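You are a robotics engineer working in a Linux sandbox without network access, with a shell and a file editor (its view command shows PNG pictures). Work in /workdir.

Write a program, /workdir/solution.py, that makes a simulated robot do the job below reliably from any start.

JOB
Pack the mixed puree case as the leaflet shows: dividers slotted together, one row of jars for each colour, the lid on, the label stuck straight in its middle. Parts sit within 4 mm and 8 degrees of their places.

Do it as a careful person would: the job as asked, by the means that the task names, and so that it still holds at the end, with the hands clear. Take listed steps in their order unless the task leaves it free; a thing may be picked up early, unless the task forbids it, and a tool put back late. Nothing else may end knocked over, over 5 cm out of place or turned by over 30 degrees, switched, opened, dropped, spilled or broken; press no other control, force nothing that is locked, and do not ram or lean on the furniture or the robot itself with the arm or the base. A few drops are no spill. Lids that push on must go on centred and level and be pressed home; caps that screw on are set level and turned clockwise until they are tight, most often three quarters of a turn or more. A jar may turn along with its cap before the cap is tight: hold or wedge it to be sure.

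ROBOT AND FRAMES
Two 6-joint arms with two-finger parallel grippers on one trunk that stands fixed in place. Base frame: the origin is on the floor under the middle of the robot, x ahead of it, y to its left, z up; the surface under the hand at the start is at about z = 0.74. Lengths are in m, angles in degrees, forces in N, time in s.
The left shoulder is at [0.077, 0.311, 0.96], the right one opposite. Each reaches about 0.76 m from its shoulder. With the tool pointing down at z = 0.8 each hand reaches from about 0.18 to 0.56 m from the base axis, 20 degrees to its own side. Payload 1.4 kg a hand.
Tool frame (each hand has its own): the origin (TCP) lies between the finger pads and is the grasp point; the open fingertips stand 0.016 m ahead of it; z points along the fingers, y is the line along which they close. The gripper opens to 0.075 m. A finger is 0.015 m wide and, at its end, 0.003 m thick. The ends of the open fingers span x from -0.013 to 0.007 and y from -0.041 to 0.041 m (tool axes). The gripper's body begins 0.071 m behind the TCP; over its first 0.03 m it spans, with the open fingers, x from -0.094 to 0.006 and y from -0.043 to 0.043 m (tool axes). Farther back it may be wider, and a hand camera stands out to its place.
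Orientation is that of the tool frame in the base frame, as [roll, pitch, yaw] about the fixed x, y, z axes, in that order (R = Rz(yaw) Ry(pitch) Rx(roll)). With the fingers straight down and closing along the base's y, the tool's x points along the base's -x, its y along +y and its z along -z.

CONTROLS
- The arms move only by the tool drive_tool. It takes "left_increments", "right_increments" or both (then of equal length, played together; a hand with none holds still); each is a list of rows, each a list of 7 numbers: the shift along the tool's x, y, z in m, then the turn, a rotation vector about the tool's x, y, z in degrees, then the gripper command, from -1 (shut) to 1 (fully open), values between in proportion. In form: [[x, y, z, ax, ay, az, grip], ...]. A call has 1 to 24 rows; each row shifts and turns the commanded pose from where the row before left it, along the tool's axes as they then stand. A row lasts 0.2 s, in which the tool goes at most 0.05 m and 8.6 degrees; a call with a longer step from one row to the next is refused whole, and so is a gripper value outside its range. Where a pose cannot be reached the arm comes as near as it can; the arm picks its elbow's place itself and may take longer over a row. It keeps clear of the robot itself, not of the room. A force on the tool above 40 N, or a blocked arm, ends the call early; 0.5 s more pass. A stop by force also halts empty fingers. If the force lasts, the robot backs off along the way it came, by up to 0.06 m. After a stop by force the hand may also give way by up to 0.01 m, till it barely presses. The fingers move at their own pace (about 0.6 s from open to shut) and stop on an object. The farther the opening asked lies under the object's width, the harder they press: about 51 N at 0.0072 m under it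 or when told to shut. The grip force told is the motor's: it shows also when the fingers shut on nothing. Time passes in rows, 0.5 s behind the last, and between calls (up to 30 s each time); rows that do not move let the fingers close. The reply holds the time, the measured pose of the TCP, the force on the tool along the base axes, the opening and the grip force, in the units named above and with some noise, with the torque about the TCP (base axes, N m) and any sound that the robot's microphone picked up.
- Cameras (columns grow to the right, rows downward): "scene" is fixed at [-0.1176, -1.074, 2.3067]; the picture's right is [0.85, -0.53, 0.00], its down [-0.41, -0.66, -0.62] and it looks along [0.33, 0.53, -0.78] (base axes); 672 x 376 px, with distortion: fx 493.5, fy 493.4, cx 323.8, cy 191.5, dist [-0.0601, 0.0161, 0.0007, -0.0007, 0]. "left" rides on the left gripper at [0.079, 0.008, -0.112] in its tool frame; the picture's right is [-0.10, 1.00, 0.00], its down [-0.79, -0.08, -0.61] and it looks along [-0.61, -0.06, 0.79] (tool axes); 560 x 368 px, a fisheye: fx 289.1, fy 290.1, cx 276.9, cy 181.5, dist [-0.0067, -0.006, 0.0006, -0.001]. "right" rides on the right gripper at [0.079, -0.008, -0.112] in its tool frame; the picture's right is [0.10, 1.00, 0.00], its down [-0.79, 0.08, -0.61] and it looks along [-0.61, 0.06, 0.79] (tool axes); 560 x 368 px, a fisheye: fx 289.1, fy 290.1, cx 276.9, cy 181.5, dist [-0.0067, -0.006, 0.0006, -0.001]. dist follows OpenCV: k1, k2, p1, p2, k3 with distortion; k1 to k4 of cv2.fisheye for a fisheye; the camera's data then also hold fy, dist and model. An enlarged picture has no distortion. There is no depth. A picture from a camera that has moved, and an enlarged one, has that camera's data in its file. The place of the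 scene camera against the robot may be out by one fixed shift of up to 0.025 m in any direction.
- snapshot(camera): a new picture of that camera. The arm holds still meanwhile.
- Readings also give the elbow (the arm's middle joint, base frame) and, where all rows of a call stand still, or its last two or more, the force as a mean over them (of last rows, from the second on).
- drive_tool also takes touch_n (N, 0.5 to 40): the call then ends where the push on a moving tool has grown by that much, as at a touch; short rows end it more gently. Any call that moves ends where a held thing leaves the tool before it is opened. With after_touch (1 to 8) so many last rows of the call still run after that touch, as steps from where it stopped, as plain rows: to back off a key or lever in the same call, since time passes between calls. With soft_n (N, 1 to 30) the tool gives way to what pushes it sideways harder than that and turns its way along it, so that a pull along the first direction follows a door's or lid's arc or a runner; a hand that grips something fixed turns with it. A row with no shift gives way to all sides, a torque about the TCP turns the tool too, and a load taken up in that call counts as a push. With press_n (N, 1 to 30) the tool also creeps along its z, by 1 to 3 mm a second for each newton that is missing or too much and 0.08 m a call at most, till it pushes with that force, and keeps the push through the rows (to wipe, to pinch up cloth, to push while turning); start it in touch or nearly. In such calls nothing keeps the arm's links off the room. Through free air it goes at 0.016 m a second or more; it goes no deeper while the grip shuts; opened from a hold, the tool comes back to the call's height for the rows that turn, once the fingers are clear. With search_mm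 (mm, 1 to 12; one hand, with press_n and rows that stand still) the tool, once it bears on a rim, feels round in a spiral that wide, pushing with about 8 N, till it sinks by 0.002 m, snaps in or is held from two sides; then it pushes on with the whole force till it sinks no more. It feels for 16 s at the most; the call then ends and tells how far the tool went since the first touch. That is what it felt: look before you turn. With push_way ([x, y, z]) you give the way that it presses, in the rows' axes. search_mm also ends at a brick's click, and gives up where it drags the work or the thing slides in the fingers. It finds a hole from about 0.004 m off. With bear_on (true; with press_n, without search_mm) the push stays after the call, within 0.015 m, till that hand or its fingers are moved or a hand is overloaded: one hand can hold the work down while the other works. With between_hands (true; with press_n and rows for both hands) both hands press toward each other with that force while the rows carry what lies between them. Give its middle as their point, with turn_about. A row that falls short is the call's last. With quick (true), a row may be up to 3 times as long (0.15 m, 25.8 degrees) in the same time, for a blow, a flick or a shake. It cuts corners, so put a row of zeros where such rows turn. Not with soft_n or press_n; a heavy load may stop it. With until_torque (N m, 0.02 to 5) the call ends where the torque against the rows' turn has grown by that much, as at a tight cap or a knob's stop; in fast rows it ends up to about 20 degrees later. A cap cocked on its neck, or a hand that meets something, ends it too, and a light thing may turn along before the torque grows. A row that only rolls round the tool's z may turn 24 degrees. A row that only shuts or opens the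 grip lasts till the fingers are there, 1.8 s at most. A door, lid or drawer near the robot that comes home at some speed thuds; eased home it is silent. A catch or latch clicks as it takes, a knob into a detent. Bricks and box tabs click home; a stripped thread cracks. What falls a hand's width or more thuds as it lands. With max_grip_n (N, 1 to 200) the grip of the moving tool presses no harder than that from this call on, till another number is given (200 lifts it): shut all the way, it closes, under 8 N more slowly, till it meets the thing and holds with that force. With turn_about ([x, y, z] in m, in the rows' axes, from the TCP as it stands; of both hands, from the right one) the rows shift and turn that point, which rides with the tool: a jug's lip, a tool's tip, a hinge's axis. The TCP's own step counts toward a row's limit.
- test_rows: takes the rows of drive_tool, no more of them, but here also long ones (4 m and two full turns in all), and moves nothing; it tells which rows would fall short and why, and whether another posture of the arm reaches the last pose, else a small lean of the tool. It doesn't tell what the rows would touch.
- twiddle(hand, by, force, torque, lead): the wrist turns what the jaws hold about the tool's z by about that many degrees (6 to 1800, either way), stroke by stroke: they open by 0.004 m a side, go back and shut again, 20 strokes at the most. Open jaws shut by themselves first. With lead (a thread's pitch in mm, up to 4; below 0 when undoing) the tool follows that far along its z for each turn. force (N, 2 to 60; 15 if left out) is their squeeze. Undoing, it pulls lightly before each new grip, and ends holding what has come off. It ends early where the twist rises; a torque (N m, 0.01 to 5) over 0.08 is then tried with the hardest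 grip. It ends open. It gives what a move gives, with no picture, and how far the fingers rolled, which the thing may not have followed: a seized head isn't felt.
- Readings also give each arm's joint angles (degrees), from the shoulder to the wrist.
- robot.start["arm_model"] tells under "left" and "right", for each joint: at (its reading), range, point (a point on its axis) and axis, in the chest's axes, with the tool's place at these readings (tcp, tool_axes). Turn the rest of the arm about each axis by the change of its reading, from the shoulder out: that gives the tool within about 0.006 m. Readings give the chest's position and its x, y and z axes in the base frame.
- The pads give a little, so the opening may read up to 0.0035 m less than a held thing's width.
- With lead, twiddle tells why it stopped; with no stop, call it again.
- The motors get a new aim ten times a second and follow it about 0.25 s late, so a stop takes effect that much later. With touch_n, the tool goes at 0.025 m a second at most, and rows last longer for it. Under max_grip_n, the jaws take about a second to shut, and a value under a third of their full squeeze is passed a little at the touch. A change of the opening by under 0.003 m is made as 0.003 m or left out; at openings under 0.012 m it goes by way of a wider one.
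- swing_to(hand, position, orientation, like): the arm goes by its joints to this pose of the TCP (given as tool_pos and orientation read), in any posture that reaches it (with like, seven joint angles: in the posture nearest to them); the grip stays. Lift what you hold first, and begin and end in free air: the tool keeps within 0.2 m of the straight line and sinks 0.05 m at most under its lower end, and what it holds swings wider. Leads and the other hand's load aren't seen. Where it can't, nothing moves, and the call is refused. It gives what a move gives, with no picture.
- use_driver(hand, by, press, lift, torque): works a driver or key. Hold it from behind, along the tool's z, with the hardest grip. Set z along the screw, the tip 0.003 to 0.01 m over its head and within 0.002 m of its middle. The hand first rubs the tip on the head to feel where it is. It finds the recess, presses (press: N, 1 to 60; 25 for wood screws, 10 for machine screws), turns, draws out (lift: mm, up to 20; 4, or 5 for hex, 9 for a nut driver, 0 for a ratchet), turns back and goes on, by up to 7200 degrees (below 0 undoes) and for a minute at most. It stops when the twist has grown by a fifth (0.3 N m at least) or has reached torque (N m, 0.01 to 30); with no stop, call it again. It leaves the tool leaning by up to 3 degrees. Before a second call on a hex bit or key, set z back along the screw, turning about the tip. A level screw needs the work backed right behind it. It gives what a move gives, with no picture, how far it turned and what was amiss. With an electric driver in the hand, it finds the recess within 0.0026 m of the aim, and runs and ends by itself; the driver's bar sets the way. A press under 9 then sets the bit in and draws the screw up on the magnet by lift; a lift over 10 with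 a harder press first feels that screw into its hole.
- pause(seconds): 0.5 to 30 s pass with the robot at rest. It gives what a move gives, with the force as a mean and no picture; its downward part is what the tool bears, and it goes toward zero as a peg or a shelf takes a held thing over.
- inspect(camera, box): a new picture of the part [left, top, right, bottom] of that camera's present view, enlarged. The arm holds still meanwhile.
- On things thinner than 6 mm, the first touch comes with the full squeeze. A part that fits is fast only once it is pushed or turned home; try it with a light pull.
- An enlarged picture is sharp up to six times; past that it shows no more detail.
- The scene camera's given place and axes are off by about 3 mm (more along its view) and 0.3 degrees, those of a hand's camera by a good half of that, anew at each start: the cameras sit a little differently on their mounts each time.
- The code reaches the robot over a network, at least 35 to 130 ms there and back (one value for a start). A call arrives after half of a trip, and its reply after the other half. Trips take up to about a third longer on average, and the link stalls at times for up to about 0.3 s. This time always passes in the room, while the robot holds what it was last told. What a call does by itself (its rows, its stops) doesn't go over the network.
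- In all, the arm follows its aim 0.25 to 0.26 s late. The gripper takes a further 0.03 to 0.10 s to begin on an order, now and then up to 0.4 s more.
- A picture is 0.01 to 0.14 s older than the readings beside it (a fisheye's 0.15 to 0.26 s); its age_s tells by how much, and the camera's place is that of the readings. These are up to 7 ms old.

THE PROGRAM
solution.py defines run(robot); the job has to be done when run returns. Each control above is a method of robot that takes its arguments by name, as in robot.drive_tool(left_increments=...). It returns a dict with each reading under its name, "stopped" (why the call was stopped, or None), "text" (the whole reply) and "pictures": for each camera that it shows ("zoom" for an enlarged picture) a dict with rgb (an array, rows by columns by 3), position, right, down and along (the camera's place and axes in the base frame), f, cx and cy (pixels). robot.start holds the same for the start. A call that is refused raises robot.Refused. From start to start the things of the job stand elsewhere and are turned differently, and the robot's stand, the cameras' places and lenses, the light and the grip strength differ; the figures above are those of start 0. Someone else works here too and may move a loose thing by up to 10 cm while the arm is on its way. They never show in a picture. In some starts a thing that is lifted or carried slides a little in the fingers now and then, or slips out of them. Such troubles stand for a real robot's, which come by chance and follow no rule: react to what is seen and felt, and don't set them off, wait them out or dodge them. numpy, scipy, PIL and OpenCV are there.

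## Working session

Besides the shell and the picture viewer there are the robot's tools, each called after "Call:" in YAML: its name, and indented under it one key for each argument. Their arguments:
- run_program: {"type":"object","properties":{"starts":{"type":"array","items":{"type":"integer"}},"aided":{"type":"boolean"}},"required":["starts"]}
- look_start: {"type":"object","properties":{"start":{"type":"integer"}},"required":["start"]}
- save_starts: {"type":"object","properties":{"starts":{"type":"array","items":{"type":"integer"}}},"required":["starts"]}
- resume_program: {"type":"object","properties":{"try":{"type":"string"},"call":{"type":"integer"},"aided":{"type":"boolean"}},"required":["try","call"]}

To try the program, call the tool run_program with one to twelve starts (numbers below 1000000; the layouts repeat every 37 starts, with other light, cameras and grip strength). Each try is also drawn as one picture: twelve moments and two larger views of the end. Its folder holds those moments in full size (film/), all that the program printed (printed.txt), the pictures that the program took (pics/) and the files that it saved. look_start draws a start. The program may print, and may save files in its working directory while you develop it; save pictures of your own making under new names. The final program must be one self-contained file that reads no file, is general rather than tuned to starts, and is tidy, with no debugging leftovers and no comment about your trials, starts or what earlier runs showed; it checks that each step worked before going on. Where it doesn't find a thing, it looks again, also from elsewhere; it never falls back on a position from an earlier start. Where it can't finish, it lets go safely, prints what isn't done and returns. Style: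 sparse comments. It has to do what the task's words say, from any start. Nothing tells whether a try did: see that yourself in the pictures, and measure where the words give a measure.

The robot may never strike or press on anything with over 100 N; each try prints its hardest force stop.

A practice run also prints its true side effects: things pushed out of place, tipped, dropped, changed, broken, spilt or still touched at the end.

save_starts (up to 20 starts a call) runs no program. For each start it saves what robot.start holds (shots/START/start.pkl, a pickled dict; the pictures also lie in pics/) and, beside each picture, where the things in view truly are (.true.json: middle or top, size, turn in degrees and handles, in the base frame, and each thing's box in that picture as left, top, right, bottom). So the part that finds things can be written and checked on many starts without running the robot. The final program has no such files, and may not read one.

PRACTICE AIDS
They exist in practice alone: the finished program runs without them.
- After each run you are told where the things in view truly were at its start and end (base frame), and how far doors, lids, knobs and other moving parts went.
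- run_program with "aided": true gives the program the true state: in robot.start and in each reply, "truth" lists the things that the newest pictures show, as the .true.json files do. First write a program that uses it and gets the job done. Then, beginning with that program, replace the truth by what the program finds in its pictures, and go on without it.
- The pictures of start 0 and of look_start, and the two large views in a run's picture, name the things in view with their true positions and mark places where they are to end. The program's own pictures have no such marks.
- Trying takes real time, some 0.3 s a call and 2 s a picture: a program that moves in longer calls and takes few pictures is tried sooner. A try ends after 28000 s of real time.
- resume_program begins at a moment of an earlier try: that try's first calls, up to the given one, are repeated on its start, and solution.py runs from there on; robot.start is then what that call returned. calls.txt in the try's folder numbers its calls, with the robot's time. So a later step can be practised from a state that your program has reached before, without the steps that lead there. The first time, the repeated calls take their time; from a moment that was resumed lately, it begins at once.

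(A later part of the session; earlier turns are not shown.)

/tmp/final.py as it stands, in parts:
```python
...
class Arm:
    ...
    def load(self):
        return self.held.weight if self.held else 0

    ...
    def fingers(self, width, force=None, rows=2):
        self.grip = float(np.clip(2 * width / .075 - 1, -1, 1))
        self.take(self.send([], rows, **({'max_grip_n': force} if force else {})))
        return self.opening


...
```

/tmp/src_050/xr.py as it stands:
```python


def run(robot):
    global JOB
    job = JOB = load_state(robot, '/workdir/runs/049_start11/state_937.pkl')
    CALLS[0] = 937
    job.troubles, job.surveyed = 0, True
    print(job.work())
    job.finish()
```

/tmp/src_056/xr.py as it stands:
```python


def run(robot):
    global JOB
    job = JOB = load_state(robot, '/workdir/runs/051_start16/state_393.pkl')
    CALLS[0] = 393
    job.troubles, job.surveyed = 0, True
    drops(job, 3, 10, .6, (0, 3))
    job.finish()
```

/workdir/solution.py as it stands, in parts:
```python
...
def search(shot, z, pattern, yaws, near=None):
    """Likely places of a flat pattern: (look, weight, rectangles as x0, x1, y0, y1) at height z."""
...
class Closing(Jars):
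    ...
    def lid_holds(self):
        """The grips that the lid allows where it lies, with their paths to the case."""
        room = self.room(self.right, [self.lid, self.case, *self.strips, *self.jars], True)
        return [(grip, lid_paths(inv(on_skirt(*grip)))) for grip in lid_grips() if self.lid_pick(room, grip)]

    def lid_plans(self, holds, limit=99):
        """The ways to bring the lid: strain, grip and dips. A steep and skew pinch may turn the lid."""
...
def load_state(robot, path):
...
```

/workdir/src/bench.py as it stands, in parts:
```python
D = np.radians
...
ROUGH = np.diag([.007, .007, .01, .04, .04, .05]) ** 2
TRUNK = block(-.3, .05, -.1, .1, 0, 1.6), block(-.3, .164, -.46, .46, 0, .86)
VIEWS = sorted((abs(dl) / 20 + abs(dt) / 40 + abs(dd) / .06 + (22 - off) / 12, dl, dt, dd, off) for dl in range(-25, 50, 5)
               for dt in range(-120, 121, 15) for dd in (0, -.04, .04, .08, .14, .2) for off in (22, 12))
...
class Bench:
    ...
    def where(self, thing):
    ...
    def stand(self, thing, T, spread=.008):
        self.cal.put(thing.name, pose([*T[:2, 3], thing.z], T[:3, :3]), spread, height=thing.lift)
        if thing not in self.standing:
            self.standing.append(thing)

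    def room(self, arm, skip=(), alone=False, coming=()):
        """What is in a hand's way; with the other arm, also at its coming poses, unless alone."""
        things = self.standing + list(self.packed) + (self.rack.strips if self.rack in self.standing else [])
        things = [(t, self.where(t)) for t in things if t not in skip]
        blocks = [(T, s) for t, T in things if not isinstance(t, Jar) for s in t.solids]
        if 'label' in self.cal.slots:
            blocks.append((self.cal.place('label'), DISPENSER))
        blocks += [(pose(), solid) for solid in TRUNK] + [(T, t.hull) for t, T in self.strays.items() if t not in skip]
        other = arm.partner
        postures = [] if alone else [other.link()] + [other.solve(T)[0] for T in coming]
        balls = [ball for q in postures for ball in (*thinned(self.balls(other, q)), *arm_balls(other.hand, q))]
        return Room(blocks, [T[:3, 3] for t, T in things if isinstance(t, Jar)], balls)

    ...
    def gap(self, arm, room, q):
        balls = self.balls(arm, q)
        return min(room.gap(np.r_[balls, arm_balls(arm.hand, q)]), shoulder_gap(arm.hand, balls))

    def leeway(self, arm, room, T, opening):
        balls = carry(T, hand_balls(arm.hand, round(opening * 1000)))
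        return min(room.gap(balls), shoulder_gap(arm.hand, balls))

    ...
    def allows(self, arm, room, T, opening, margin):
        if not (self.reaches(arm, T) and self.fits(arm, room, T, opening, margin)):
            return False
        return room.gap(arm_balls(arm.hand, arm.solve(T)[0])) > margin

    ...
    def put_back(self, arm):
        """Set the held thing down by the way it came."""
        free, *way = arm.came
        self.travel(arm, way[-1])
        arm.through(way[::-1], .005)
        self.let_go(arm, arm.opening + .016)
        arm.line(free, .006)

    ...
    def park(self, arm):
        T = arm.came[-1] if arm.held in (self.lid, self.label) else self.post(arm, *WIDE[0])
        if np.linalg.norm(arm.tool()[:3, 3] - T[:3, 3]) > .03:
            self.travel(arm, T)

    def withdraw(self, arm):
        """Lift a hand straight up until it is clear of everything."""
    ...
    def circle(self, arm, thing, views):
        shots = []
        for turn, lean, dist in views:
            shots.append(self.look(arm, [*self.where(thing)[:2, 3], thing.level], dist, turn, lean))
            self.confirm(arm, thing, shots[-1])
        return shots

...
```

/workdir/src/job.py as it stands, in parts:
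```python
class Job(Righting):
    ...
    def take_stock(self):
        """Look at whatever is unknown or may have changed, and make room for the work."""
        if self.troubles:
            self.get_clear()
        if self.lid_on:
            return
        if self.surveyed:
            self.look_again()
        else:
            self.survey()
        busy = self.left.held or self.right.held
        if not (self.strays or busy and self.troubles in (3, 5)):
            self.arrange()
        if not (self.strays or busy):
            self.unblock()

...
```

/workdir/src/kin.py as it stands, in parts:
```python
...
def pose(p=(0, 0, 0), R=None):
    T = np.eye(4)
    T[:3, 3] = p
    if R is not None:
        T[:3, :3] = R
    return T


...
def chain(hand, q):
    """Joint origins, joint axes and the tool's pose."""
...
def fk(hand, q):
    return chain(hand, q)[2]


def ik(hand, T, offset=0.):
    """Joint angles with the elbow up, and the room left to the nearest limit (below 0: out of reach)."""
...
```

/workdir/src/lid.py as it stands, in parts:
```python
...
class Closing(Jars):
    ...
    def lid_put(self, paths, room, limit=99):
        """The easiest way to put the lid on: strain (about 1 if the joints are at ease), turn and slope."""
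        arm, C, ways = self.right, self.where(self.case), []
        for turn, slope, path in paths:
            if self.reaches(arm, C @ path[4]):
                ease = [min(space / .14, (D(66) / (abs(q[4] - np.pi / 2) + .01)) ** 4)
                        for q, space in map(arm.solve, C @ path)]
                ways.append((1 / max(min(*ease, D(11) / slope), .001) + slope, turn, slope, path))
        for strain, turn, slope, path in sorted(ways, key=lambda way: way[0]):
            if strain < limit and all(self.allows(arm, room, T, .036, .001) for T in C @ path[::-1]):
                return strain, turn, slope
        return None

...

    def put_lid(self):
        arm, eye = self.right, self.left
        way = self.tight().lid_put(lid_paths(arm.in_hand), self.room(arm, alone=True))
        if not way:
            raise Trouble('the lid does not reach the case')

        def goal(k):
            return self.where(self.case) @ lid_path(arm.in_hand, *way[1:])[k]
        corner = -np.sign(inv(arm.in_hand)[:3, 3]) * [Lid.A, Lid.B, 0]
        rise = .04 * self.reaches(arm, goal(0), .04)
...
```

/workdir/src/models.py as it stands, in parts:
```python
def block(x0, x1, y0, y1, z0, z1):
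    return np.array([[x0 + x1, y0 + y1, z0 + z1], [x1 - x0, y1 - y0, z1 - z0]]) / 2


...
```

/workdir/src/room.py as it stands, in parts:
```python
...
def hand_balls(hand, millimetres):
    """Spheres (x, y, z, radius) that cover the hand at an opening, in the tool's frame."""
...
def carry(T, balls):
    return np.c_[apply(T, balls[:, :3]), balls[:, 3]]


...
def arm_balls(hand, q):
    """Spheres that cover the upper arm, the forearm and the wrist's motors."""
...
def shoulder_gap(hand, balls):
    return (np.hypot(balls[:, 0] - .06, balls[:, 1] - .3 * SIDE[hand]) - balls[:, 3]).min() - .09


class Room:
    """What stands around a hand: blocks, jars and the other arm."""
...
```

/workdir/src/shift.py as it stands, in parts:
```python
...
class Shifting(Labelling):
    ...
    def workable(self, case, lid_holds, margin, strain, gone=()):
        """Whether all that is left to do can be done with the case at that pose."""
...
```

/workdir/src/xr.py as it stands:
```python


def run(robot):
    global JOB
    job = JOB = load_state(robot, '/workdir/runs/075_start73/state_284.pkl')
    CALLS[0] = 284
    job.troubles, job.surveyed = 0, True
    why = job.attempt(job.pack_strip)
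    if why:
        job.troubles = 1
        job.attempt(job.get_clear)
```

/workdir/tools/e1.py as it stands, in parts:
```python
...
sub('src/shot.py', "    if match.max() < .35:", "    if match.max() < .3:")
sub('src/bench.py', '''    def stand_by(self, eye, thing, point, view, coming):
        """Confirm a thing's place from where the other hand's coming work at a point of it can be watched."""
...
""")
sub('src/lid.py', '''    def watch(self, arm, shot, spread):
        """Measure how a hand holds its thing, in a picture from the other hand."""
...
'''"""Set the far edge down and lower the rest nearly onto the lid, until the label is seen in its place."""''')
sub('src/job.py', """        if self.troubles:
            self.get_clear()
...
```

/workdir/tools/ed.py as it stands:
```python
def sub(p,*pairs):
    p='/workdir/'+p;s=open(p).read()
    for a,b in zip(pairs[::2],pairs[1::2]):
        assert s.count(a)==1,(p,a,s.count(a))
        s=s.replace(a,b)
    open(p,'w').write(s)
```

View /workdir/start0/pics/000_scene.png

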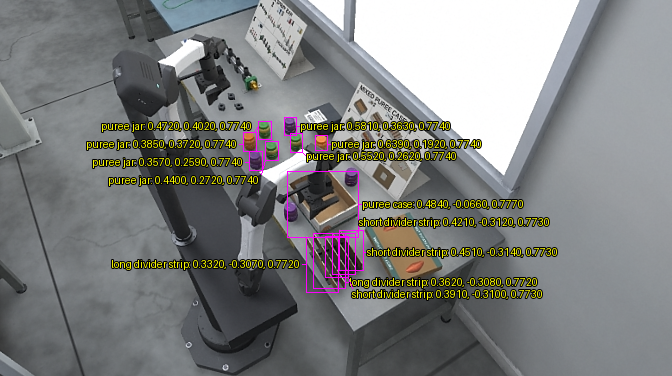

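```bash
cd /workdir/tools; cat > t_body5.py <<'E'
from t_label import *
import glob,re
TR=block(-.3, .05, -.1, .1, 0, 1.6), block(-.3, .164, -.46, .46, 0, .86)
room=Room([(pose(),s) for s in TR],[],[])
S=pickle.load(open('/workdir/runs/079_start128/state_934.pkl','rb'))
a=S['arms']['right'];q=a['q'];print(np.degrees(q).round(1), a['opening'])
T=fk('right',q)
H=carry(T,hand_balls('right',round(a['opening']*1000)))
g=np.array([room.gap(b[None],0) for b in H]);i=np.argsort(g)[:6];print(np.c_[H[i],g[i]].round(3), hand_balls('right',36)[i].round(3))
print('shoulder',shoulder_gap('right',H))
g=np.hypot(H[:,0]-.06,H[:,1]+.3)-H[:,3];i=np.argsort(g)[:4];print(np.c_[H[i],g[i]].round(3), hand_balls('right',36)[i].round(3))
B=arm_balls('right',q);print(np.c_[B,[room.gap(b[None],0) for b in B]].round(3));print(chain('right',q)[0].round(3),T.round(3))
print('cmd', ik('right',a['cmd'])[0]*57.3)
E
python t_body5.py; grep -n "^93[2-5]\b" ../runs/079_start128/calls.txt | cut -c1-300; sed -n 820,842p ../runs/079_start128/log.txt | cut -c1-200
```

```text
[-33.9  33.9 141.3  72.3 143.1 -98.9] 0.0264
[[ 0.17  -0.321  0.86   0.008 -0.002]
 [ 0.171 -0.339  0.864  0.008 -0.   ]
 [ 0.172 -0.324  0.848  0.008  0.   ]
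 [ 0.173 -0.341  0.852  0.008  0.001]
 [ 0.167 -0.308  0.854  0.     0.003]
 [ 0.168 -0.318  0.872  0.008  0.005]] [[-0.086  0.025 -0.077  0.008]
 [-0.086  0.025 -0.095  0.008]
 [-0.086  0.038 -0.077  0.008]
 [-0.086  0.038 -0.095  0.008]
 [-0.09   0.033 -0.063  0.   ]
 [-0.086  0.013 -0.077  0.008]]
shoulder 0.001960688882648415
[[ 0.16  -0.307  0.921  0.008  0.092]
 [ 0.162 -0.31   0.909  0.008  0.094]
 [ 0.16  -0.324  0.925  0.008  0.095]
 [ 0.164 -0.312  0.897  0.008  0.097]] [[-0.086 -0.038 -0.077  0.008]
 [-0.086 -0.025 -0.077  0.008]
 [-0.086 -0.038 -0.095  0.008]
 [-0.086 -0.013 -0.077  0.008]]
[[ 0.107 -0.332  1.015  0.044  0.111]
 [ 0.138 -0.352  1.07   0.044  0.166]
 [ 0.168 -0.373  1.124  0.044  0.22 ]
 [ 0.199 -0.393  1.179  0.044  0.277]
 [ 0.252 -0.429  1.139  0.044  0.249]
 [ 0.255 -0.431  1.097  0.044  0.209]
 [ 0.258 -0.433  1.054  0.044  0.171]
 [ 0.261 -0.435  1.011  0.044  0.135]
 [ 0.264 -0.437  0.968  0.044  0.103]
 [ 0.267 -0.439  0.925  0.044  0.078]
 [ 0.22  -0.407  0.879  0.035  0.024]
 [ 0.231 -0.415  0.847  0.035  0.032]
 [ 0.252 -0.429  0.884  0.035  0.056]]
[[ 0.06  -0.3    0.96 ]
 [ 0.077 -0.311  0.96 ]
 [ 0.199 -0.393  1.179]
 [ 0.266 -0.438  0.94 ]
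 [ 0.209 -0.4    0.912]
 [ 0.209 -0.4    0.912]] [[ 0.986  0.168 -0.015  0.25 ]
 [ 0.053 -0.225  0.973 -0.236]
 [ 0.16  -0.96  -0.23   0.88 ]
 [ 0.     0.     0.     1.   ]]
cmd [-33.879  33.872 141.283  72.316 143.07  -98.908]
932:932 1338.0 s drive_tool
933:933 1338.0 s snapshot
934:934 1339.8 s drive_tool
935:935 1344.8 s drive_tool
#149/902 sink 16.4 [ 0.1  0.3 -0.2]
#149/903 sink 12.4 [-0.3  0.4 -0.2]
#150/907 check left case n92/92 odd0.4
#150/907 cap orange jar 4 n29/48 odd0.6 1 1
#150/907 state 2
#151/911 check right lid n173/173 odd1.0
#152/913 check right lid n152/153 odd1.8
#152/913 note strain 1.135
#152/913 note lid plan (0.5827 -0.3328 0.7694|[  0.    0.  -92.9]) [ 30. -90.  12.  12.]
#153/917 check right lid n84/90 odd4.0
#153/923 pinched 0.0287 0.03224
#153/927 outlook 0.75 0.75
#154/929 check left case n118/118 odd0.7
#155/933 watch lid n176/193 odd2.8
#155/933 check left case n54/54 odd0.2
#155/934 text ["right hand out of reach, approached as far as the arm can: row 6 (row 6: the arm would meet the robot's body; short by 0.007 m and 0.0 degrees)"]
#155/934 stopped right a pose is out of reach
#155/934 note trouble a pose is out of reach
#155/934 state 2
#156/944 check left case n106/106 odd0.5
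#157/946 check left case n112/112 odd0.9
#158/949 check left case n103/103 odd0.3
#158/949 note slide left (0.3108 -0.0977 0.7400|[ 0.   0.  60.3]) (0.3260 -0.0978 0.7400|[ 0.   0.  60.3]) (-0.0516 0.0860 0.0771|[180.  16.  -0.])
```

```bash
cd /workdir/tools; ls ../runs/079_start128/ ../runs/079_start128/film | head -40
```

```text
../runs/079_start128/:
calls.txt
film
film.png
log.pkl
log.txt
pics
printed.txt
solution.py
state.pkl
state_0.pkl
state_129.pkl
state_194.pkl
state_249.pkl
state_297.pkl
state_345.pkl
state_393.pkl
state_432.pkl
state_476.pkl
state_518.pkl
state_570.pkl
state_612.pkl
state_653.pkl
state_698.pkl
state_740.pkl
state_783.pkl
state_824.pkl
state_867.pkl
state_907.pkl
state_934.pkl
state_951.pkl
state_980.pkl
state_989.pkl
state_991.pkl
state_995.pkl

../runs/079_start128/film:
00_0s.png
01_41s.png
02_116s.png
```

```bash
cd /workdir/tools; ls -t | head -40; cat res.sh b.sh; cat dev.py | head -60
```

```text
t_body5.py
t_body4.py
t_q.py
t_grips.py
t_groove.py
t_pin3.py
t_rel.py
t_lab069.py
t_face.py
t_strip2.py
t_strip.py
t_packed.py
t_gap3.py
t_gap2.py
t_gap.py
t_tmp.py
t_pin2.py
t_body3.py
t_body2.py
t_body.py
sim.py
final.py
t_inside.py
t_pin.py
lab.sh
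t_m.py
stubs.py
t_p.py
t_w.py
e1.py
t_sl2.py
t_lab.py
t_sl.py
t_truth.py
t_flip.py
t_drop.py
res.sh
t_right.py
b.sh
t_stray.py
#!/bin/bash
# res.sh RUN CALL [python statements] : solution.py resumes from that saved state
cat > /workdir/src/xr.py <<EOF


def run(robot):
    global JOB
    job = JOB = load_state(robot, '/workdir/runs/$1/state_$2.pkl')
    CALLS[0] = $2
    job.troubles, job.surveyed = 0, True
    ${3:-print(job.work())}
    job.finish()
EOF
/workdir/tools/b.sh xt xr
cd /workdir; tools/build.sh kin view track shot arm world find models room stray bench strips jars lid label shift right job "$@" dbg && python3 tools/mock.py
import sys,pickle,json,glob
import numpy as np,cv2
from PIL import Image
np.set_printoptions(precision=3,suppress=True,linewidth=200)
def load(*names):
    g={'LOG':lambda *a:None}
    exec(''.join(open(f'/workdir/src/{n}.py').read() for n in names),g)
    return g
def grid(ims,cols,out='/tmp/m.png',scale=1):
    ims=[cv2.resize(i,None,fx=scale,fy=scale,interpolation=cv2.INTER_AREA if scale<1 else cv2.INTER_CUBIC) if scale!=1 else i for i in ims]
    ims=[np.dstack([i]*3) if i.ndim==2 else i for i in ims]
    h=max(i.shape[0] for i in ims);w=max(i.shape[1] for i in ims)
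    W=np.zeros((h*((len(ims)+cols-1)//cols),w*cols,3),np.uint8)
    for k,i in enumerate(ims): W[k//cols*h:k//cols*h+i.shape[0],k%cols*w:k%cols*w+i.shape[1]]=np.clip(i,0,255)
    Image.fromarray(W).save(out)
def dots(im,uv,col=(255,0,255),s=1):
    for u,v in np.asarray(uv).reshape(-1,2):
        u=int(round((u+.5)*s-.5));v=int(round((v+.5)*s-.5))
        if 0<=u<im.shape[1] and 0<=v<im.shape[0]: im[v:v+2,u:u+2]=col
    return im
class FakeArm:
    def __init__(s,hand,mount): s.hand,s.mount,s.err,s.q,s.play,s.opening=hand,mount,np.zeros(18),np.zeros(6),np.zeros(6),.075
    def link(s): return s.q
    def tool(s):
        T=np.eye(4);T[2,3]=50;return T
    @property
    def partner(s):
        p=FakeArm('left' if s.hand=='right' else 'right',None);p.q=np.array([2.5 if p.hand=='left' else -2.5,0,1.5,1.5,1.5,0]);return p
    def moved_to(s,q): pass
    told_mount=np.eye(4)
def shots(g,path):
    L=pickle.load(open(path,'rb'));arms={};out=[]
    for e in L['log']:
        a=arms.setdefault(e['hand'],FakeArm(e['hand'],e['mount']));a.opening=e['opening'];a.q=e['link']
        s=g['Shot'](e['pic'],a);s.tag=e['tag'];out.append(s)
    return arms,out,L.get('truth')
```

```bash
cd /workdir/tools; cat stubs.py | head -40; head -50 sim.py; cat t_p.py | head -40; cat ../src/xt.py; sed -n 1,212p ../src/label.py
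```

```text
Bench.measure_held = lambda self, shot: True
true_mount = lambda shots: shots[0].arm.mount
Jar.shows_cap = lambda *a: True
Jars.count_cells = lambda *a: None
Bench.watch = lambda *a: True
Strip.slid = 'SLID' in __import__('os').environ
Closing.lid_corners = lambda self: apply(raised(self.where(self.case), .078), [[x, y, 0] for x in (-.1, .1) for y in (-.07, .07)])
Labelling.sight_label = lambda self, shot, M, *a: M
Strip.shows_top = lambda *a: True
"""offline kinematic mock: python3 tools/sim.py [-v] starts...  (runs solution.py w/o dbg, perception bypassed)"""
import sys,json,pickle,traceback,time,os
import numpy as np
np.set_printoptions(precision=1,suppress=True,linewidth=200)
src=open('/workdir/solution.py').read().split('\nimport pickle, traceback')[0]
verbose='-v' in sys.argv
g={'LOG':(lambda *a:print('  ',*[('%.4g'%x if isinstance(x,float) else x) for x in a]) if verbose else None)}
g['traceback']=traceback
g['save_state']=lambda *a:None
exec(compile(src,'solution.py','exec'),g);globals().update({k:v for k,v in g.items() if not k.startswith('__')})
class Refused(Exception): pass
class Fake:
    Refused=Refused
    def __init__(s,start):
        s.start=pickle.load(open(f'/workdir/shots/{start}/start.pkl','rb'))
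        s.cmd={h:reading(s.start,h) for h in SIDE};s.q={h:ik(h,s.cmd[h])[0] for h in SIDE};s.open={h:.075 for h in SIDE};s.calls=0;s.rows=0;s.pics=0;s.worst=[]
    def reply(s):
        r={'stopped':None,'text':''}
        for h in SIDE:
            T=fk(h,s.q[h]);r[h+'_tool_pos']=T[:3,3];r[h+'_orientation']=Rot.from_matrix(T[:3,:3]).as_euler('xyz',degrees=True);r[h+'_opening']=s.open[h];r[h+'_wrist_force']=[0,0,0]
        s.calls+=1;return r
    def drive_tool(s,left_increments=None,right_increments=None,**o):
        for h,rows in (('left',left_increments),('right',right_increments)):
            if not rows: continue
            assert 1<=len(rows)<=24
            arm=s.job.arms[h]
            for r in rows:
                assert np.linalg.norm(r[:3])<=.05 and np.linalg.norm(r[3:6])<=8.6 and -1<=r[6]<=1,r
                s.cmd[h]=nudge(s.cmd[h],np.r_[r[:3],np.radians(r[3:6])]);qc=ik(h,s.cmd[h])[0];qc=qc-arm.sag(qc)
                f=np.radians([[.35,1.1,.2,.9,.65,.6],[.35,1.1,1.1,.4,.65,.6]])
                s.q[h]=np.clip(s.q[h],qc-f[0],qc+f[1]);s.rows+=1
                want=(r[6]+1)/2*.075
                s.open[h]=max(want,s.width(h) if want<.001 else 0)
        return s.reply()
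    def width(s,h):
        arm=s.job.arms[h]
        if arm.held: t=arm.held
        else:
            P=apply(arm.tool(),[0,0,.012]);things=s.job.standing+s.job.rack.strips+list(s.job.packed)
            def dist(t):
                p=apply(inv(s.job.where(t)),P);return min(np.linalg.norm(np.maximum(abs(p-c)-hh,0)) for c,hh in t.solids)
            t=min(things,key=dist)
            if dist(t)>.006: return 0.
        return {Strip:.0023,Jar:.042,Lid:.026,Label:.0001,Case:.007,Rack:.01}[type(t)]
    def swing_to(s,hand,position,orientation):
        s.cmd[hand]=pose(position,Rot.from_euler('xyz',orientation,degrees=True).as_matrix());return s.reply()
    def pause(s,seconds): return s.reply()
class Pic:
    def __init__(s,arm): s.arm,s.hand=arm,arm.hand;s.C=arm.tool()@arm.mount
    def camera(s): return s.C
from dev import *
import json
g=load('kin');globals().update(g)
c=json.load(open('/workdir/start0/pics/000_scene.json'))
im=cv2.imread('/workdir/start0/pics/000_scene.png');s=im.shape[1]/672
im=cv2.resize(im,None,fx=2/s,fy=2/s,interpolation=cv2.INTER_CUBIC)
R=np.array([c['right'],c['down'],c['along']]);p=np.array(c['position'])
def pr(P):
    Q=(np.array(P,float)-p)@R.T
    return cv2.projectPoints(Q[None],np.zeros(3),np.zeros(3),np.array([[493.5,0,323.8],[0,493.4,191.5],[0,0,1]]),np.array([-0.0601, 0.0161, 0.0007, -0.0007, 0]))[0][0,0]*2
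for y in (.36,.46):
  pts=[pr([x,yy,.86]) for x,yy in ((-.1,-y),(.164,-y),(.164,y),(-.1,y))]
  cv2.polylines(im,[np.int32(pts)],True,(0,255,255) if y<.4 else (255,255,0),1)
cv2.imwrite('/tmp/m.png',im[100:752,200:1100])


def drops(job, seed, n, over=.6, wrong=()):
    rng = np.random.default_rng(seed)
    for k in range(n):
        jars = [j for j in job.jars if j in job.standing and job.picks(j)]
        if not jars: break
        jar = jars[rng.integers(len(jars))]
        (arm, tilt), way = min(job.picks(jar).items(), key=lambda kv: kv[1][0])
        def drop():
            job.lift_jar(arm, jar, way[1], tilt)
            if k in wrong:
                cells = [(c, w) for col in Jar.HUES if col != jar.colour for c in job.open_cells(col) for key, w in job.puts(c) if key == (arm, tilt)]
                if cells:
                    c, w = cells[rng.integers(len(cells))]
                    LOG('note', 'WRONG CELL', jar.name, c[:2, 3] * 1e3)
                    job.cell_jar(arm, jar, c, *w[1:])
                    del job.packed[jar]
                    return
            for _ in range(200):
                if rng.random() < over:
                    P, lean = apply(job.where(job.case), [rng.uniform(-.11, .11), rng.uniform(-.085, .085), .09]), 0
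                else:
                    spots = job.free_spots(jar)
                    P, lean = spots[rng.integers(len(spots))] + [*rng.normal(0, .008, 2), .05], D(rng.choice([-45, 45]))
                H = carrying(arm.in_hand, P, radial(arm.hand, P) + rng.uniform(-1.5, 1.5), lean)
                if job.allows(arm, job.room(arm), H, .06, .01): break
            job.travel(arm, H)
            LOG('note', 'DROP', k, jar.name, P * 1e3, lean)
            job.let_go(arm, .066)
        job.troubles = 0
        out = [job.attempt(drop)]
        job.troubles, why = 1, True
        for _ in range(5):
            why = why and job.attempt(job.take_stock)
            missing = [j for j in job.jars if j not in job.standing and j not in job.packed]
            if not why and not missing: break
            why = why or (job.attempt(job.next_step()) if job.strays or job.left.held or job.right.held else 'missing')
            out.append(why)
            job.troubles += bool(why)
        LOG('note', 'RESULT', k, out, len(job.packed))
        if missing: break


LABEL_JAWS, FLAP, OVER_LABEL = .024, -.0127, (.24, 0, 12)
PINNED, DRAWN_BACK = D(11), np.array([0, .0025, 0])
ON_FINGER = np.diag([.003, .003, .002, .1, .1, .1]) ** 2
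ON_LID = np.diag([.005, .004, .0003, .15, .01, .04]) ** 2


def on_label(side, turn, roll, dip=0., twist=0.):
    """The hand's pose on a near corner of the label; the twist starts the peel."""
    return pose([side * .028, -.025, 0], ry(-side * twist) @ rx(-dip) @ pinch(np.pi / 2 + turn, 0, roll)) @ inv(TIP)


def laying(grip, dip, slope, height=0.):
    """The hand's pose over the label's place, with the flap at a dip and the rest sloping down to the far edge."""
    run = Label.B - FLAP
    return pose([0, Label.B - run * np.cos(slope), height + run * np.sin(slope)], rx(-dip)) @ pose([0, -FLAP, 0]) @ grip


def undrooped(in_hand):
    """The hand's pose on the held label's flap, and the angle by which the rest droops."""
    up = np.array([0, np.sign(in_hand[1, 2]), 0])
    along = in_hand[:3, 0] * [1, 0, 1] / np.hypot(in_hand[0, 0], in_hand[2, 0])
    grip = pose([0, FLAP, 0]) @ inv(pose(apply(in_hand, [0, FLAP, 0]), np.c_[along, np.cross(up, along), up]))
    return grip, -np.arcsin((grip @ in_hand)[2, 1])


class Labelling(Closing):
    """Peels the label off by a corner and rolls it onto the lid."""

    def label_path(self, place, grip, dip):
        """The hand's poses: high over the lid, far edge down, laid up to the flap, drawn away."""
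        poses = [place @ laying(grip, dip, slope, height) for slope, height in ((dip, .022), (dip, 0), (0, .001))]
        return poses + [backed(poses[-1], .03, .008)]

    def label_plans(self, top):
        """The ways to bring the label to a lid that lies at top: cost, pinch, turn on the lid and dip there."""
        arm, W = self.left, self.where(self.label)
        room, lid = self.room(arm, [self.label], True), Room([(top, Lid.solids[0])], [], [])
        trunk = Room([(pose(), solid) for solid in TRUNK], [], [])
        for side, turn, roll in product((-1, 1), D(range(-8, 41, 8)), D([90, -90])):
            grip = side, side * turn, roll
            T = W @ on_label(*grip, D(25), D(9))
            poses = [backed(T, .035), T, raised(T, .05), W @ on_label(*grip, D(25), D(18))]
            if not (self.reaches(arm, poses[3]) and all(self.allows(arm, room, P, LABEL_JAWS, .002) for P in poses[:3])):
                continue
            for F, dip in product((pose(), HALF_TURN), D([29, 36, 43])):
                path = self.label_path(top @ F, on_label(*grip), dip)
                space = min(arm.solve(P)[1] for P in poses + path)
                if (space > self.margin and self.fits(arm, lid, raised(path[2], .004), .008, .002)
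                        and all(self.allows(arm, trunk, P, .012, self.margin / 12) for P in path[2:])):
                    for cost, _ in self.viewpoints(self.right, top[:3, 3], *OVER_LABEL, path[::2]):
                        yield .1 / space + abs(turn - D(8)) + 3 * dip + cost / 5, grip, F, dip
                        break

    def peel(self, W, grip):
        """Lift the pinched corner in small steps; whether the label came along."""
        arm = self.left
        for twist in D([9, 18]):
            for height in (.006, .012, .018, .025, .032, .04):
                T = raised(W @ on_label(*grip, D(25), twist), height)
                arm.line(T, .003)
                LOG('peel', height, arm.miss(T, TIP[:3, 3])[0] * 1e3)
                if arm.miss(T, TIP[:3, 3])[0][2] > .017:
                    break
            else:
                return True
        return False

    def fetch_label(self):
        arm = self.left
        self.park(self.right)
        arm.fingers(.075)
        self.cal.loosen('label', .004, .03)
        self.circle(arm, self.label, [(-25, 35, .18), (20, 42, .18)])
        plans = list(self.label_plans(self.where(self.lid))) or list(self.tight().label_plans(self.where(self.lid)))
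        if not plans:
            raise Trouble('there is no way to take the label to the lid')
        grip, self.label_turn, self.label_dip = self.choose(plans)
        LOG('note', 'label plan', self.where(self.label), grip[0], np.degrees([*grip[1:], self.label_dip]))
        G = raised(on_label(*grip, D(25), D(9)), -.002)
        arm.fingers(LABEL_JAWS)
        self.travel(arm, backed(self.where(self.label) @ G, .045, .03))
        self.cal.loosen('label', .001, .005, .001)
        W = self.last_look(arm, self.label, .62)
        arm.line(backed(W @ G, .03), .008)
        arm.settle(backed(W @ G, .03), .002)
        arm.line(W @ G, .004)
        arm.settle(W @ G, .0015, TIP[:3, 3])
        arm.fingers(0, 50, 4)
        if not self.peel(W, grip):
            arm.line(W @ G, .004)
            arm.fingers(LABEL_JAWS, rows=3)
            arm.line(backed(W @ G, .035), .006)
            raise Trouble('the label does not come off its feeder')
        arm.held, arm.in_hand = self.label, inv(on_label(*grip))
        self.standing.remove(self.label)
        arm.came = [backed(W @ G, .035), W @ G, raised(W @ G, .06)]
        arm.line(arm.came[-1], .006)

    def sight_label(self, shot, M, spread, pivot, part):
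        """Fit the label beyond y = part, likely at M from its place with a spread about a pivot; None if it isn't seen."""
        T, cov = self.cal.expect(shot, 'lid')
        lid = fit_thing(shot, self.lid, T, 4 * cov)
        if not lid or lid['share'] < .5:
            raise Trouble('the lid is not where it was')
        place = lid['T'] @ self.label_turn
        fit = fit_thing(shot, Label(part), place @ M, seen_from(pose(-pivot), spread))
        LOG('sight', lid, fit, *([inv(place) @ fit['T'] @ pose([0, Label.B, 0])] if fit else []))
        return inv(place) @ fit['T'] if fit and fit['share'] > (.72 if part > 0 else .6) else None

    def lay_label(self):
        """Set the far edge down and lower the rest nearly onto the lid, until the label is seen in its place."""
        arm, eye, dip = self.left, self.right, self.label_dip

        def ahead():
            return self.label_path(self.where(self.lid) @ self.label_turn, inv(arm.in_hand), dip)
        LOG('state', self)
        self.travel(arm, ahead()[0])
        if not self.stand_by(eye, self.lid, (0, 0, 0), OVER_LABEL, lambda: ahead()[::2]):
            raise Trouble('there is nowhere to watch the label from')
        arm.line(ahead()[0], .008)
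        place, far = self.where(self.lid) @ self.label_turn, np.array([0, Label.B, 0])
        for height, scale in ((.009, 1), (.004, .3), (0, .3)):
            M = self.sight_label(self.picture(eye), inv(place) @ arm.tool() @ arm.in_hand, scale ** 2 * ON_FINGER,
                                 inv(arm.in_hand)[:3, 3], -Label.B if scale == 1 else FLAP)
            if M is None:
                arm.held = None
                raise Trouble('the label is not seen in the hand')
            arm.in_hand = inv(arm.tool()) @ place @ M
            grip, droop = undrooped(arm.in_hand)
            T = place @ laying(grip, dip, dip + droop, height)
            arm.line(T, .003)
            arm.settle(T, .0007, apply(arm.in_hand, far))
            LOG('hover', np.degrees(droop), arm.miss(T, apply(arm.in_hand, far))[0] @ place[:3, :3] * 1e3)
        fix = off = np.zeros(3)
        for k, slope in enumerate([.8 * (dip + droop), .55 * (dip + droop)] + [PINNED] * 10):
            T = place @ pose(fix) @ laying(grip, dip, slope, .001)
            arm.line(T, .002)
            arm.settle(T, .0007, TIP[:3, 3], 4)
            M = self.sight_label(self.picture(eye), pose(far, rx(-slope / 2)) @ pose(-far), ON_LID, far, -FLAP)
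            miss = arm.miss(T, TIP[:3, 3])[0] @ place[:3, :3]
            LOG('lay', np.degrees(slope), fix * 1e3, miss * 1e3)
            if M is not None:
                off = (apply(M, far) - rz(yaw_of(M)) @ (far + DRAWN_BACK)) * [1, 1, 0]
                if slope == PINNED and np.linalg.norm(off) < .0004 + .00015 * k and abs(miss[2]) < .0005 * k:
                    break
                fix = np.clip(fix - .8 * (off + miss) * [1, 1, 0], -.007, .007)
        else:
            if self.troubles < 3:
                raise Trouble('the label does not come to its place')
        if miss[2] < -.005:
            raise Trouble('the label does not get down to the lid')
        flat = place @ pose(fix - miss * [1, 1, 0]) @ laying(grip, dip, 0, .001)
        self.release_label(apply(place, [0, .026, 0]), shifted(arm.tool(), place[:3, :3] @ -off), flat)

    def release_label(self, P, laid, flat):
        """The other hand pins the label at P once the arm is back from creeping; then the fingers draw from under it."""
        arm, pin = self.left, self.right
        arm.held = None
        down = self.poise(pin, [P], .016, self.room(pin, [self.lid, self.case, *self.packed], coming=[flat]))
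        LOG('crept', arm.miss(laid, TIP[:3, 3])[0] * 1e3)
        arm.settle(laid, .0007, TIP[:3, 3], 8)
        LOG('settled', arm.miss(laid, TIP[:3, 3])[0] * 1e3)
        pin.line(down, .003, 3)
        LOG('pinned', arm.miss(laid, TIP[:3, 3])[0] * 1e3)
        arm.line(flat, .002)
        self.let_go(arm, .012)
        arm.line(backed(arm.tool(), .03, .008), .003)
        pin.line(raised(pin.tool(), .03), .004)
        self.park(pin)
        self.withdraw(arm)

    def inspect_label(self):
        """The label's pose from its place; None if it isn't seen there."""
        eye = self.right
        eye.fingers(.075)
        self.park(self.left)
        for turn in (0, 35, -35):
            shot, = self.circle(eye, self.lid, [(turn, 15, .24)])
            M = self.sight_label(shot, pose(), np.diag([.005, .005, .001, .03, .03, .08]) ** 2, np.zeros(3), -Label.B)
            if M is not None:
                LOG('laid', M)
                return M
        return None

    def find_label(self):
        """A label that isn't on the lid is still on its feeder, or clings to the fingers."""
        arm = self.left
        self.park(self.right)
        if not self.spot(self.label, [self.look(arm, self.where(self.label)[:3, 3], .18, 0, 35)]):
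            arm.fingers(0, 50, 4)
            arm.held = self.label

    def stick_label(self):
        if self.label in self.standing:
            self.fetch_label()
        if self.left.held:
            self.lay_label()
        if self.inspect_label() is None:
            self.find_label()
            raise Trouble('the label is not seen on the lid')
        L = self.where(self.lid)
        spots = sorted(product(np.linspace(-.03, .03, 4), repeat=2), key=lambda p: np.hypot(*p))
        self.press(apply(L, [[x, y, 0] for x, y in spots]), .008)
        M = self.inspect_label()
        if M is None or np.linalg.norm((self.where(self.lid) - L)[:3, 3]) > .008:
            raise Trouble('the label has moved under the pressing')
        self.stuck = True
        shift, turn = np.hypot(*M[:2, 3]), abs(np.degrees(yaw_of(M)))
        if shift > .004 or turn > 8:
            print(f'Not done: the label is stuck {shift * 1000:.0f} mm and {turn:.0f} degrees from its place.')
```

```bash
cd /workdir/tools; cat > t_body6.py <<'E'
from t_label import *
import glob,re
from multiprocessing import Pool
TR=block(-.3, .05, -.1, .1, 0, 1.6), block(-.3, .164, -.46, .46, 0, .86)
room=Room([(pose(),s) for s in TR],[],[])
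def one(d):
    try:L=pickle.load(open(d+'/log.pkl','rb'));M=L['moves']
    except Exception: return []
    best={}
    for m in M:
        T=fk(m['hand'],m['cmd'])
        if T[0,3]>.4: continue
        k=m['k'];op=[e['opening'] for e in L['log'][max(k-3,0):k+1] if e['hand']==m['hand']]
        H=carry(T,hand_balls(m['hand'],round((op[-1] if op else .03)*1000)))
        for kind,g in (('plate',room.gap(H,0)),('sh',shoulder_gap(m['hand'],H))):
            if g<best.get((m['hand'],kind),(.02,))[0]: best[m['hand'],kind]=(g,m['k'],T[:3,3].round(3),m['w'])
    return [(round(g,4),d.split('/')[-1],*h,*r) for h,(g,*r) in best.items()]
if __name__=='__main__':
    rows=sum(Pool(4).map(one,sorted(glob.glob('/workdir/runs/0[67]*_start*'))),[])
    for r in sorted(rows,key=lambda r:r[0])[:45]:print(*r)
E
nproc; time python t_body6.py
```

```text
2
-0.0169 064_start91 left plate 179 [ 0.281 -0.081  0.846] 0.0
-0.0078 079_start128 right plate 62 [ 0.275 -0.13   0.79 ] 0.01
-0.0013 075_start70 right plate 56 [ 0.281 -0.095  0.788] 0.01
0.0008 079_start128 right sh 155 [ 0.249 -0.235  0.91 ] 0.05
0.0017 064_start91 right plate 45 [ 0.293 -0.107  0.788] 0.01
0.0034 063_start23 right plate 178 [ 0.28  -0.275  0.844] 0
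0.0034 075_start70 left plate 169 [ 0.282 -0.059  0.826] 0
0.0042 075_start70 right sh 157 [ 0.261 -0.232  0.891] 0.05
0.0047 075_start65 right plate 105 [0.2   0.083 0.805] 0
0.0061 068_start97 right plate 48 [ 0.288 -0.16   0.789] 0.01
0.0061 079_start134 left plate 144 [ 0.236 -0.172  0.826] 0.17
0.0067 064_start60 left plate 150 [ 0.235 -0.17   0.836] 0.17
0.0071 079_start128 left plate 162 [ 0.242 -0.048  0.812] 0
0.0081 068_start98 left plate 190 [ 0.32  -0.159  0.824] 0
0.0089 062_start83 left plate 122 [0.295 0.423 0.807] 0
0.0093 068_start123 left plate 102 [0.31  0.307 0.804] 0
0.0093 068_start97 left plate 132 [ 0.236 -0.176  0.834] 0.17
0.0094 063_start23 left plate 171 [ 0.234 -0.172  0.841] 0.17
0.01 063_start24 right plate 105 [ 0.327 -0.236  0.802] 0.17
0.0102 064_start60 right plate 66 [ 0.29  -0.159  0.79 ] 0.01
0.0102 066_start61 left plate 73 [0.244 0.371 0.806] 0
0.0106 066_start61 right plate 105 [ 0.327 -0.234  0.803] 0.17
0.0106 068_start119 left sh 90 [0.276 0.403 0.807] 0
0.0106 068_start123 left sh 102 [0.31  0.307 0.804] 0
0.0108 068_start100 right plate 130 [0.357 0.052 0.863] 0.05
0.0108 073_start36 right plate 159 [ 0.335 -0.055  0.886] 0
0.0109 079_start135 left plate 77 [0.239 0.368 0.805] 0
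0.0109 079_start137 right plate 138 [0.356 0.049 0.865] 0.05
0.0111 066_start63 right plate 131 [0.358 0.054 0.864] 0.05
0.0113 063_start24 right sh 128 [ 0.31  -0.326  0.972] 0.05
0.0114 068_start98 left sh 75 [0.243 0.363 0.806] 0
0.0119 066_start61 right sh 128 [ 0.308 -0.325  0.969] 0.05
0.012 063_start24 left plate 147 [ 0.328 -0.153  0.823] 0
0.012 064_start91 right sh 150 [ 0.259 -0.227  0.896] 0
0.0122 073_start20 right plate 91 [ 0.29  -0.016  0.877] 0
0.0124 068_start120 left plate 119 [0.299 0.423 0.808] 0
0.0128 079_start134 right plate 55 [ 0.29  -0.155  0.787] 0.01
0.0135 075_start65 left plate 62 [0.312 0.351 0.801] 0
0.0145 079_start135 right sh 135 [ 0.301 -0.282  0.872] 0.05
0.015 062_start81 left plate 108 [ 0.273 -0.     0.808] 0.17
0.0151 064_start88 left plate 72 [0.228 0.337 0.804] 0
0.0152 062_start81 left sh 111 [0.253 0.385 0.807] 0
0.0155 062_start80 left sh 93 [0.281 0.239 0.809] 0
0.0155 063_start21 left plate 77 [0.323 0.391 0.81 ] 0
0.0157 062_start82 left plate 75 [0.28  0.408 0.808] 0
real	0m5.819s
user	0m6.174s
sys	0m4.239s
```

```bash
cd /workdir/tools; cat > /tmp/e.py <<'E'
from ed import sub
sub('src/bench.py', """TRUNK = block(-.3, .05, -.1, .1, 0, 1.6), block(-.3, .164, -.46, .46, 0, .86)
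""", """TRUNK = [(pose(), block(-.3, .05, -.1, .1, 0, 1.6)), (pose(), block(-.3, .164, -.46, .46, 0, .86))]
BODY = Room(TRUNK, [], [])
""", "blocks += [(pose(), solid) for solid in TRUNK] + [", "blocks += TRUNK + [")
sub('src/label.py', """        trunk = Room([(pose(), solid) for solid in TRUNK], [], [])
""", "", "self.allows(arm, trunk, P, .012", "self.allows(arm, BODY, P, .012")
sub('src/lid.py', '''(about 1 if the joints are at ease), turn and slope."""''', '''(about 1 if the arm is at ease), turn and slope."""''',
"""                ease = [min(space / .14, (D(66) / (abs(q[4] - np.pi / 2) + .01)) ** 4)
                        for q, space in map(arm.solve, C @ path)]
""", """                ease = [min(space / .14, (D(66) / (abs(q[4] - np.pi / 2) + .01)) ** 4,
                            (self.leeway(arm, BODY, fk(arm.hand, q), .036) - .003) / .012)
                        for q, space in map(arm.solve, C @ path)]
""",
"""    def put_lid(self):
""", """    def return_lid(self):
        self.put_back(self.right)
        self.stand(self.lid, self.where(self.lid), .01)
        self.withdraw(self.right)
        self.right.fingers(.075)
        self.circle(self.right, self.lid, [(20, 30, .28)])
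        self.park(self.right)

    def put_lid(self):
""")
sub('src/job.py', """        busy = self.left.held or self.right.held
""", """        if self.right.held is self.lid:
            if self.troubles < 4 and self.workable(self.where(self.case), [], .03, 50):
                return
            self.return_lid()
        busy = self.left.held or self.right.held
""")
E
PYTHONPATH=. python /tmp/e.py; grep -n "TRUNK" ../src/*.py; ./b.sh x3; sed -n 50,120p sim.py
```

```text
../src/bench.py:6:TRUNK = [(pose(), block(-.3, .05, -.1, .1, 0, 1.6)), (pose(), block(-.3, .164, -.46, .46, 0, .86))]
../src/bench.py:7:BODY = Room(TRUNK, [], [])
../src/bench.py:85:        blocks += TRUNK + [(T, t.hull) for t, T in self.strays.items() if t not in skip]
../src/xk.py:6:    room = Room([(pose(), s) for s in TRUNK], [], [])
ok
    def camera(s): return s.C
def layout(start):
    real=f'/workdir/layouts/{start%37}.pkl'
    if os.path.exists(real): return pickle.load(open(real,'rb'))
    t=json.load(open(f'/workdir/shots/{start}/pics/000_scene.true.json'));t=t if isinstance(t,list) else t['things']
    P=lambda k,z=.74:pose([*k['centre'][:2],z],rz(np.radians(k['yaw'])));rng=np.random.default_rng(start)
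    L={'case':P(t[0]),'rack':P(t[3])};c,r=L['case'][:3,3],L['rack'][:3,3]
    L['lid']=pose([r[0]+.225,min(r[1]-.06,c[1]-.3),.7965],rz(np.radians(rng.uniform(80,100))))
    jars=[np.array(k['centre'][:2]) for k in t[6:]]
    for _ in range(999):
        p=np.array([c[0]+rng.uniform(.13,.22),c[1]+rng.uniform(.34,.45)])
        if all(np.linalg.norm(p+[.02,0]-j)>.11 for j in jars): break
    L['label']=pose([*p,.815],rz(np.radians(rng.uniform(-100,-80))))
    while len(jars)<12:
        p=c[:2]+rng.uniform([-.17,-.2],[.15,.5])
        if all(np.linalg.norm(p-j)>.09 for j in jars) and all((abs(apply(inv(L[k]),[*p,0])[:2])>m).any() for k,m in (('case',[.165,.133]),('rack',[.16,.12]),('lid',[.17,.14]),('label',[.1,.13]))): jars.append(p)
    for i,k in enumerate(rng.permutation(12)): L[f'{list(Jar.HUES)[i//4]} jar {i%4+1}']=pose([*jars[k],.74])
    return L
def simulate(start,run=None):
    robot=Fake(start);L=layout(start)
    init=Bench.__init__
    def new(self,r): init(self,r);r.job=self
    def picture(self,arm): robot.pics+=1;return Pic(arm)
    def spot(self,thing,shots,**o):
        if thing not in self.standing: self.stand(thing,L[thing.name])
        return True
    def count(self,shots,*a,**o):
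        for j in self.jars:
            if j not in self.standing and j not in self.packed: self.stand(j,L[j.name])
        return True
    Bench.__init__,Bench.picture,Bench.check,Bench.spot,Bench.count_jars=new,picture,lambda *a,**k:True,spot,count
    if os.path.exists('/workdir/tools/stubs.py'): exec(open('/workdir/tools/stubs.py').read(),g)
    t=time.time();log=[];old=g['LOG'];g['LOG']=lambda *a:(log.append(a),old(*a))
    try: (run(robot,L) if run else g['run'](robot));out='ok'
    except Exception as e: out=traceback.format_exc()[-900:] if verbose else repr(e)+' '+'>'.join(f.name for f in traceback.extract_tb(e.__traceback__)[2:])
    Bench.__init__=init;g['LOG']=old
    drops=[round(a[5][2]*1e3) for a in log if a[0]=='direct']
    print(start,np.round(L['case'][:2,3]*1e3),round(np.degrees(yaw_of(L['case']))),out,'| calls',robot.calls,'pics',robot.pics,'detours',sum(a[0]=='detour' for a in log),*[a[2] for a in log if a[:2]==('note','trouble')],*['slide %s %s %d'%(a[2],np.round((a[4]-a[3])[:2,3]*1e3),np.degrees(yaw_of(inv(a[3])@a[4]))) for a in log if a[:2]==('note','slide')],'outlook',' '.join('%.2f'%a[1] for a in log if a[0]=='outlook'),'pin',[a[2] is not None for a in log if a[:2]==('note','pin')],'cleared',sum(a[0]=='clear' for a in log),'%.0fs'%(time.time()-t),flush=True)
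if __name__=='__main__':
    for s in [int(a) for a in sys.argv[1:] if a!='-v']: simulate(s)
```

```bash
cd /workdir/tools; ls ../layouts | wc -l; cp ../solution.py /tmp/sol_new.py; time (timeout 280 python sim.py 17 24 & timeout 280 python sim.py 33 23; wait)
```

```text
20
17 [ 447. -131.] 88 AttributeError("'Pic' object has no attribute 'in_sight'") work>attempt>pack_strip>slot_strip>after_slide>slide | calls 59 pics 28 detours 0 slide right [-30.   0.] 24 outlook  pin [] cleared 0 8sTraceback (most recent call last):
  File "/workdir/tools/sim.py", line 89, in <module>
    for s in [int(a) for a in sys.argv[1:] if a!='-v']: simulate(s)
                                                        ~~~~~~~~^^^
  File "/workdir/tools/sim.py", line 69, in simulate
    robot=Fake(start);L=layout(start)
  File "/workdir/tools/sim.py", line 15, in __init__
    s.start=pickle.load(open(f'/workdir/shots/{start}/start.pkl','rb'))
                        ~~~~^^^^^^^^^^^^^^^^^^^^^^^^^^^^^^^^^^^^^^^^^^
FileNotFoundError: [Errno 2] No such file or directory: '/workdir/shots/33/start.pkl'
Traceback (most recent call last):
  File "/workdir/tools/sim.py", line 89, in <module>
    for s in [int(a) for a in sys.argv[1:] if a!='-v']: simulate(s)
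                                                        ~~~~~~~~^^^
  File "/workdir/tools/sim.py", line 69, in simulate
    robot=Fake(start);L=layout(start)
  File "/workdir/tools/sim.py", line 15, in __init__
    s.start=pickle.load(open(f'/workdir/shots/{start}/start.pkl','rb'))
                        ~~~~^^^^^^^^^^^^^^^^^^^^^^^^^^^^^^^^^^^^^^^^^^
FileNotFoundError: [Errno 2] No such file or directory: '/workdir/shots/24/start.pkl'

real	0m8.710s
user	0m9.082s
sys	0m0.103s
```

```bash
cd /workdir/tools; cat > off.py <<'E'
import sys,pickle,glob,re,os,time
import numpy as np
src=open('/workdir/solution.py').read()
g={'__name__':'sol'};exec(compile(src,'solution.py','exec'),g)
g['LOG']=lambda *a:None
globals().update({k:v for k,v in g.items() if not k.startswith('__')})
def state(d,call):
    job=load_state(None,f'{d}/state_{call}.pkl');job.troubles=0;return job
def calls(d): return [(int(c),int(n)) for c,n in re.findall(r'#\d+/(\d+) state (\d+)',open(d+'/log.txt').read())]
E
cat > t_strain.py <<'E'
from off import *
from multiprocessing import Pool
def one(d):
    c=[c for c,n in calls(d) if n==2]
    if not c: return None
    job=state(d,c[0]);old=re.search(r'note strain (\S+)',open(d+'/log.txt').read())
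    p=[p[0] for p in job.lid_plans(job.lid_holds())]
    return int(d.split('start')[1])%37,d.split('/')[-1],old and old[1],round(min(p),3) if p else None,job.where(job.case)[:2,3].round(3).tolist()
if __name__=='__main__':
    D_={}
    for d in sorted(glob.glob('/workdir/runs/06[468]_start*')+glob.glob('/workdir/runs/07[359]_start*')):
        if os.path.exists(d+'/log.txt') and any(n==2 for c,n in calls(d)): D_[int(d.split('start')[1])%37]=d
    for r in Pool(2).map(one,[D_[k] for k in sorted(D_)]): print(*r)
E
time python t_strain.py
```

```text
0 066_start111 1.201 1.201 [0.514, -0.054]
1 066_start112 1.711 1.711 [0.477, -0.153]
2 066_start113 1.496 1.496 [0.472, -0.028]
3 066_start114 1.687 1.687 [0.469, -0.078]
4 066_start115 1.947 2.16 [0.41, -0.057]
5 068_start116 1.531 1.779 [0.497, -0.052]
6 068_start117 1.568 1.569 [0.426, -0.05]
7 068_start118 1.815 1.812 [0.351, -0.032]
8 068_start119 1.583 1.583 [0.383, -0.037]
9 068_start120 2.035 2.034 [0.441, -0.075]
10 068_start121 1.822 1.827 [0.492, -0.21]
11 068_start122 1.768 1.769 [0.567, -0.12]
12 068_start123 1.683 1.685 [0.452, -0.121]
13 075_start124 1.804 1.804 [0.464, -0.187]
14 075_start125 1.725 1.716 [0.429, -0.058]
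15 079_start126 1.118 1.118 [0.528, -0.095]
16 079_start127 1.572 None [0.491, -0.176]
17 079_start128 1.135 2.033 [0.31, -0.096]
18 079_start129 1.276 1.276 [0.445, -0.048]
19 079_start130 2.317 2.316 [0.485, -0.122]
20 079_start131 1.548 1.548 [0.467, -0.048]
21 079_start132 1.254 1.254 [0.434, -0.079]
22 079_start133 1.08 1.08 [0.568, -0.151]
23 079_start134 1.918 1.919 [0.333, -0.114]
24 079_start135 2.842 2.842 [0.37, -0.187]
25 079_start136 1.092 1.113 [0.457, -0.109]
26 079_start137 1.806 1.821 [0.446, -0.026]
27 075_start64 1.856 1.856 [0.449, -0.101]
28 075_start65 1.943 1.943 [0.404, -0.045]
29 075_start66 1.804 1.804 [0.457, -0.069]
30 075_start67 1.492 1.495 [0.475, -0.027]
31 075_start68 1.698 1.698 [0.486, -0.035]
32 075_start69 1.687 1.687 [0.447, 0.004]
33 075_start70 1.681 13.377 [0.296, -0.109]
34 075_start71 1.43 1.429 [0.433, 0.003]
35 075_start72 1.349 1.349 [0.463, 0.026]
real	0m11.734s
user	0m22.259s
sys	0m0.068s
```

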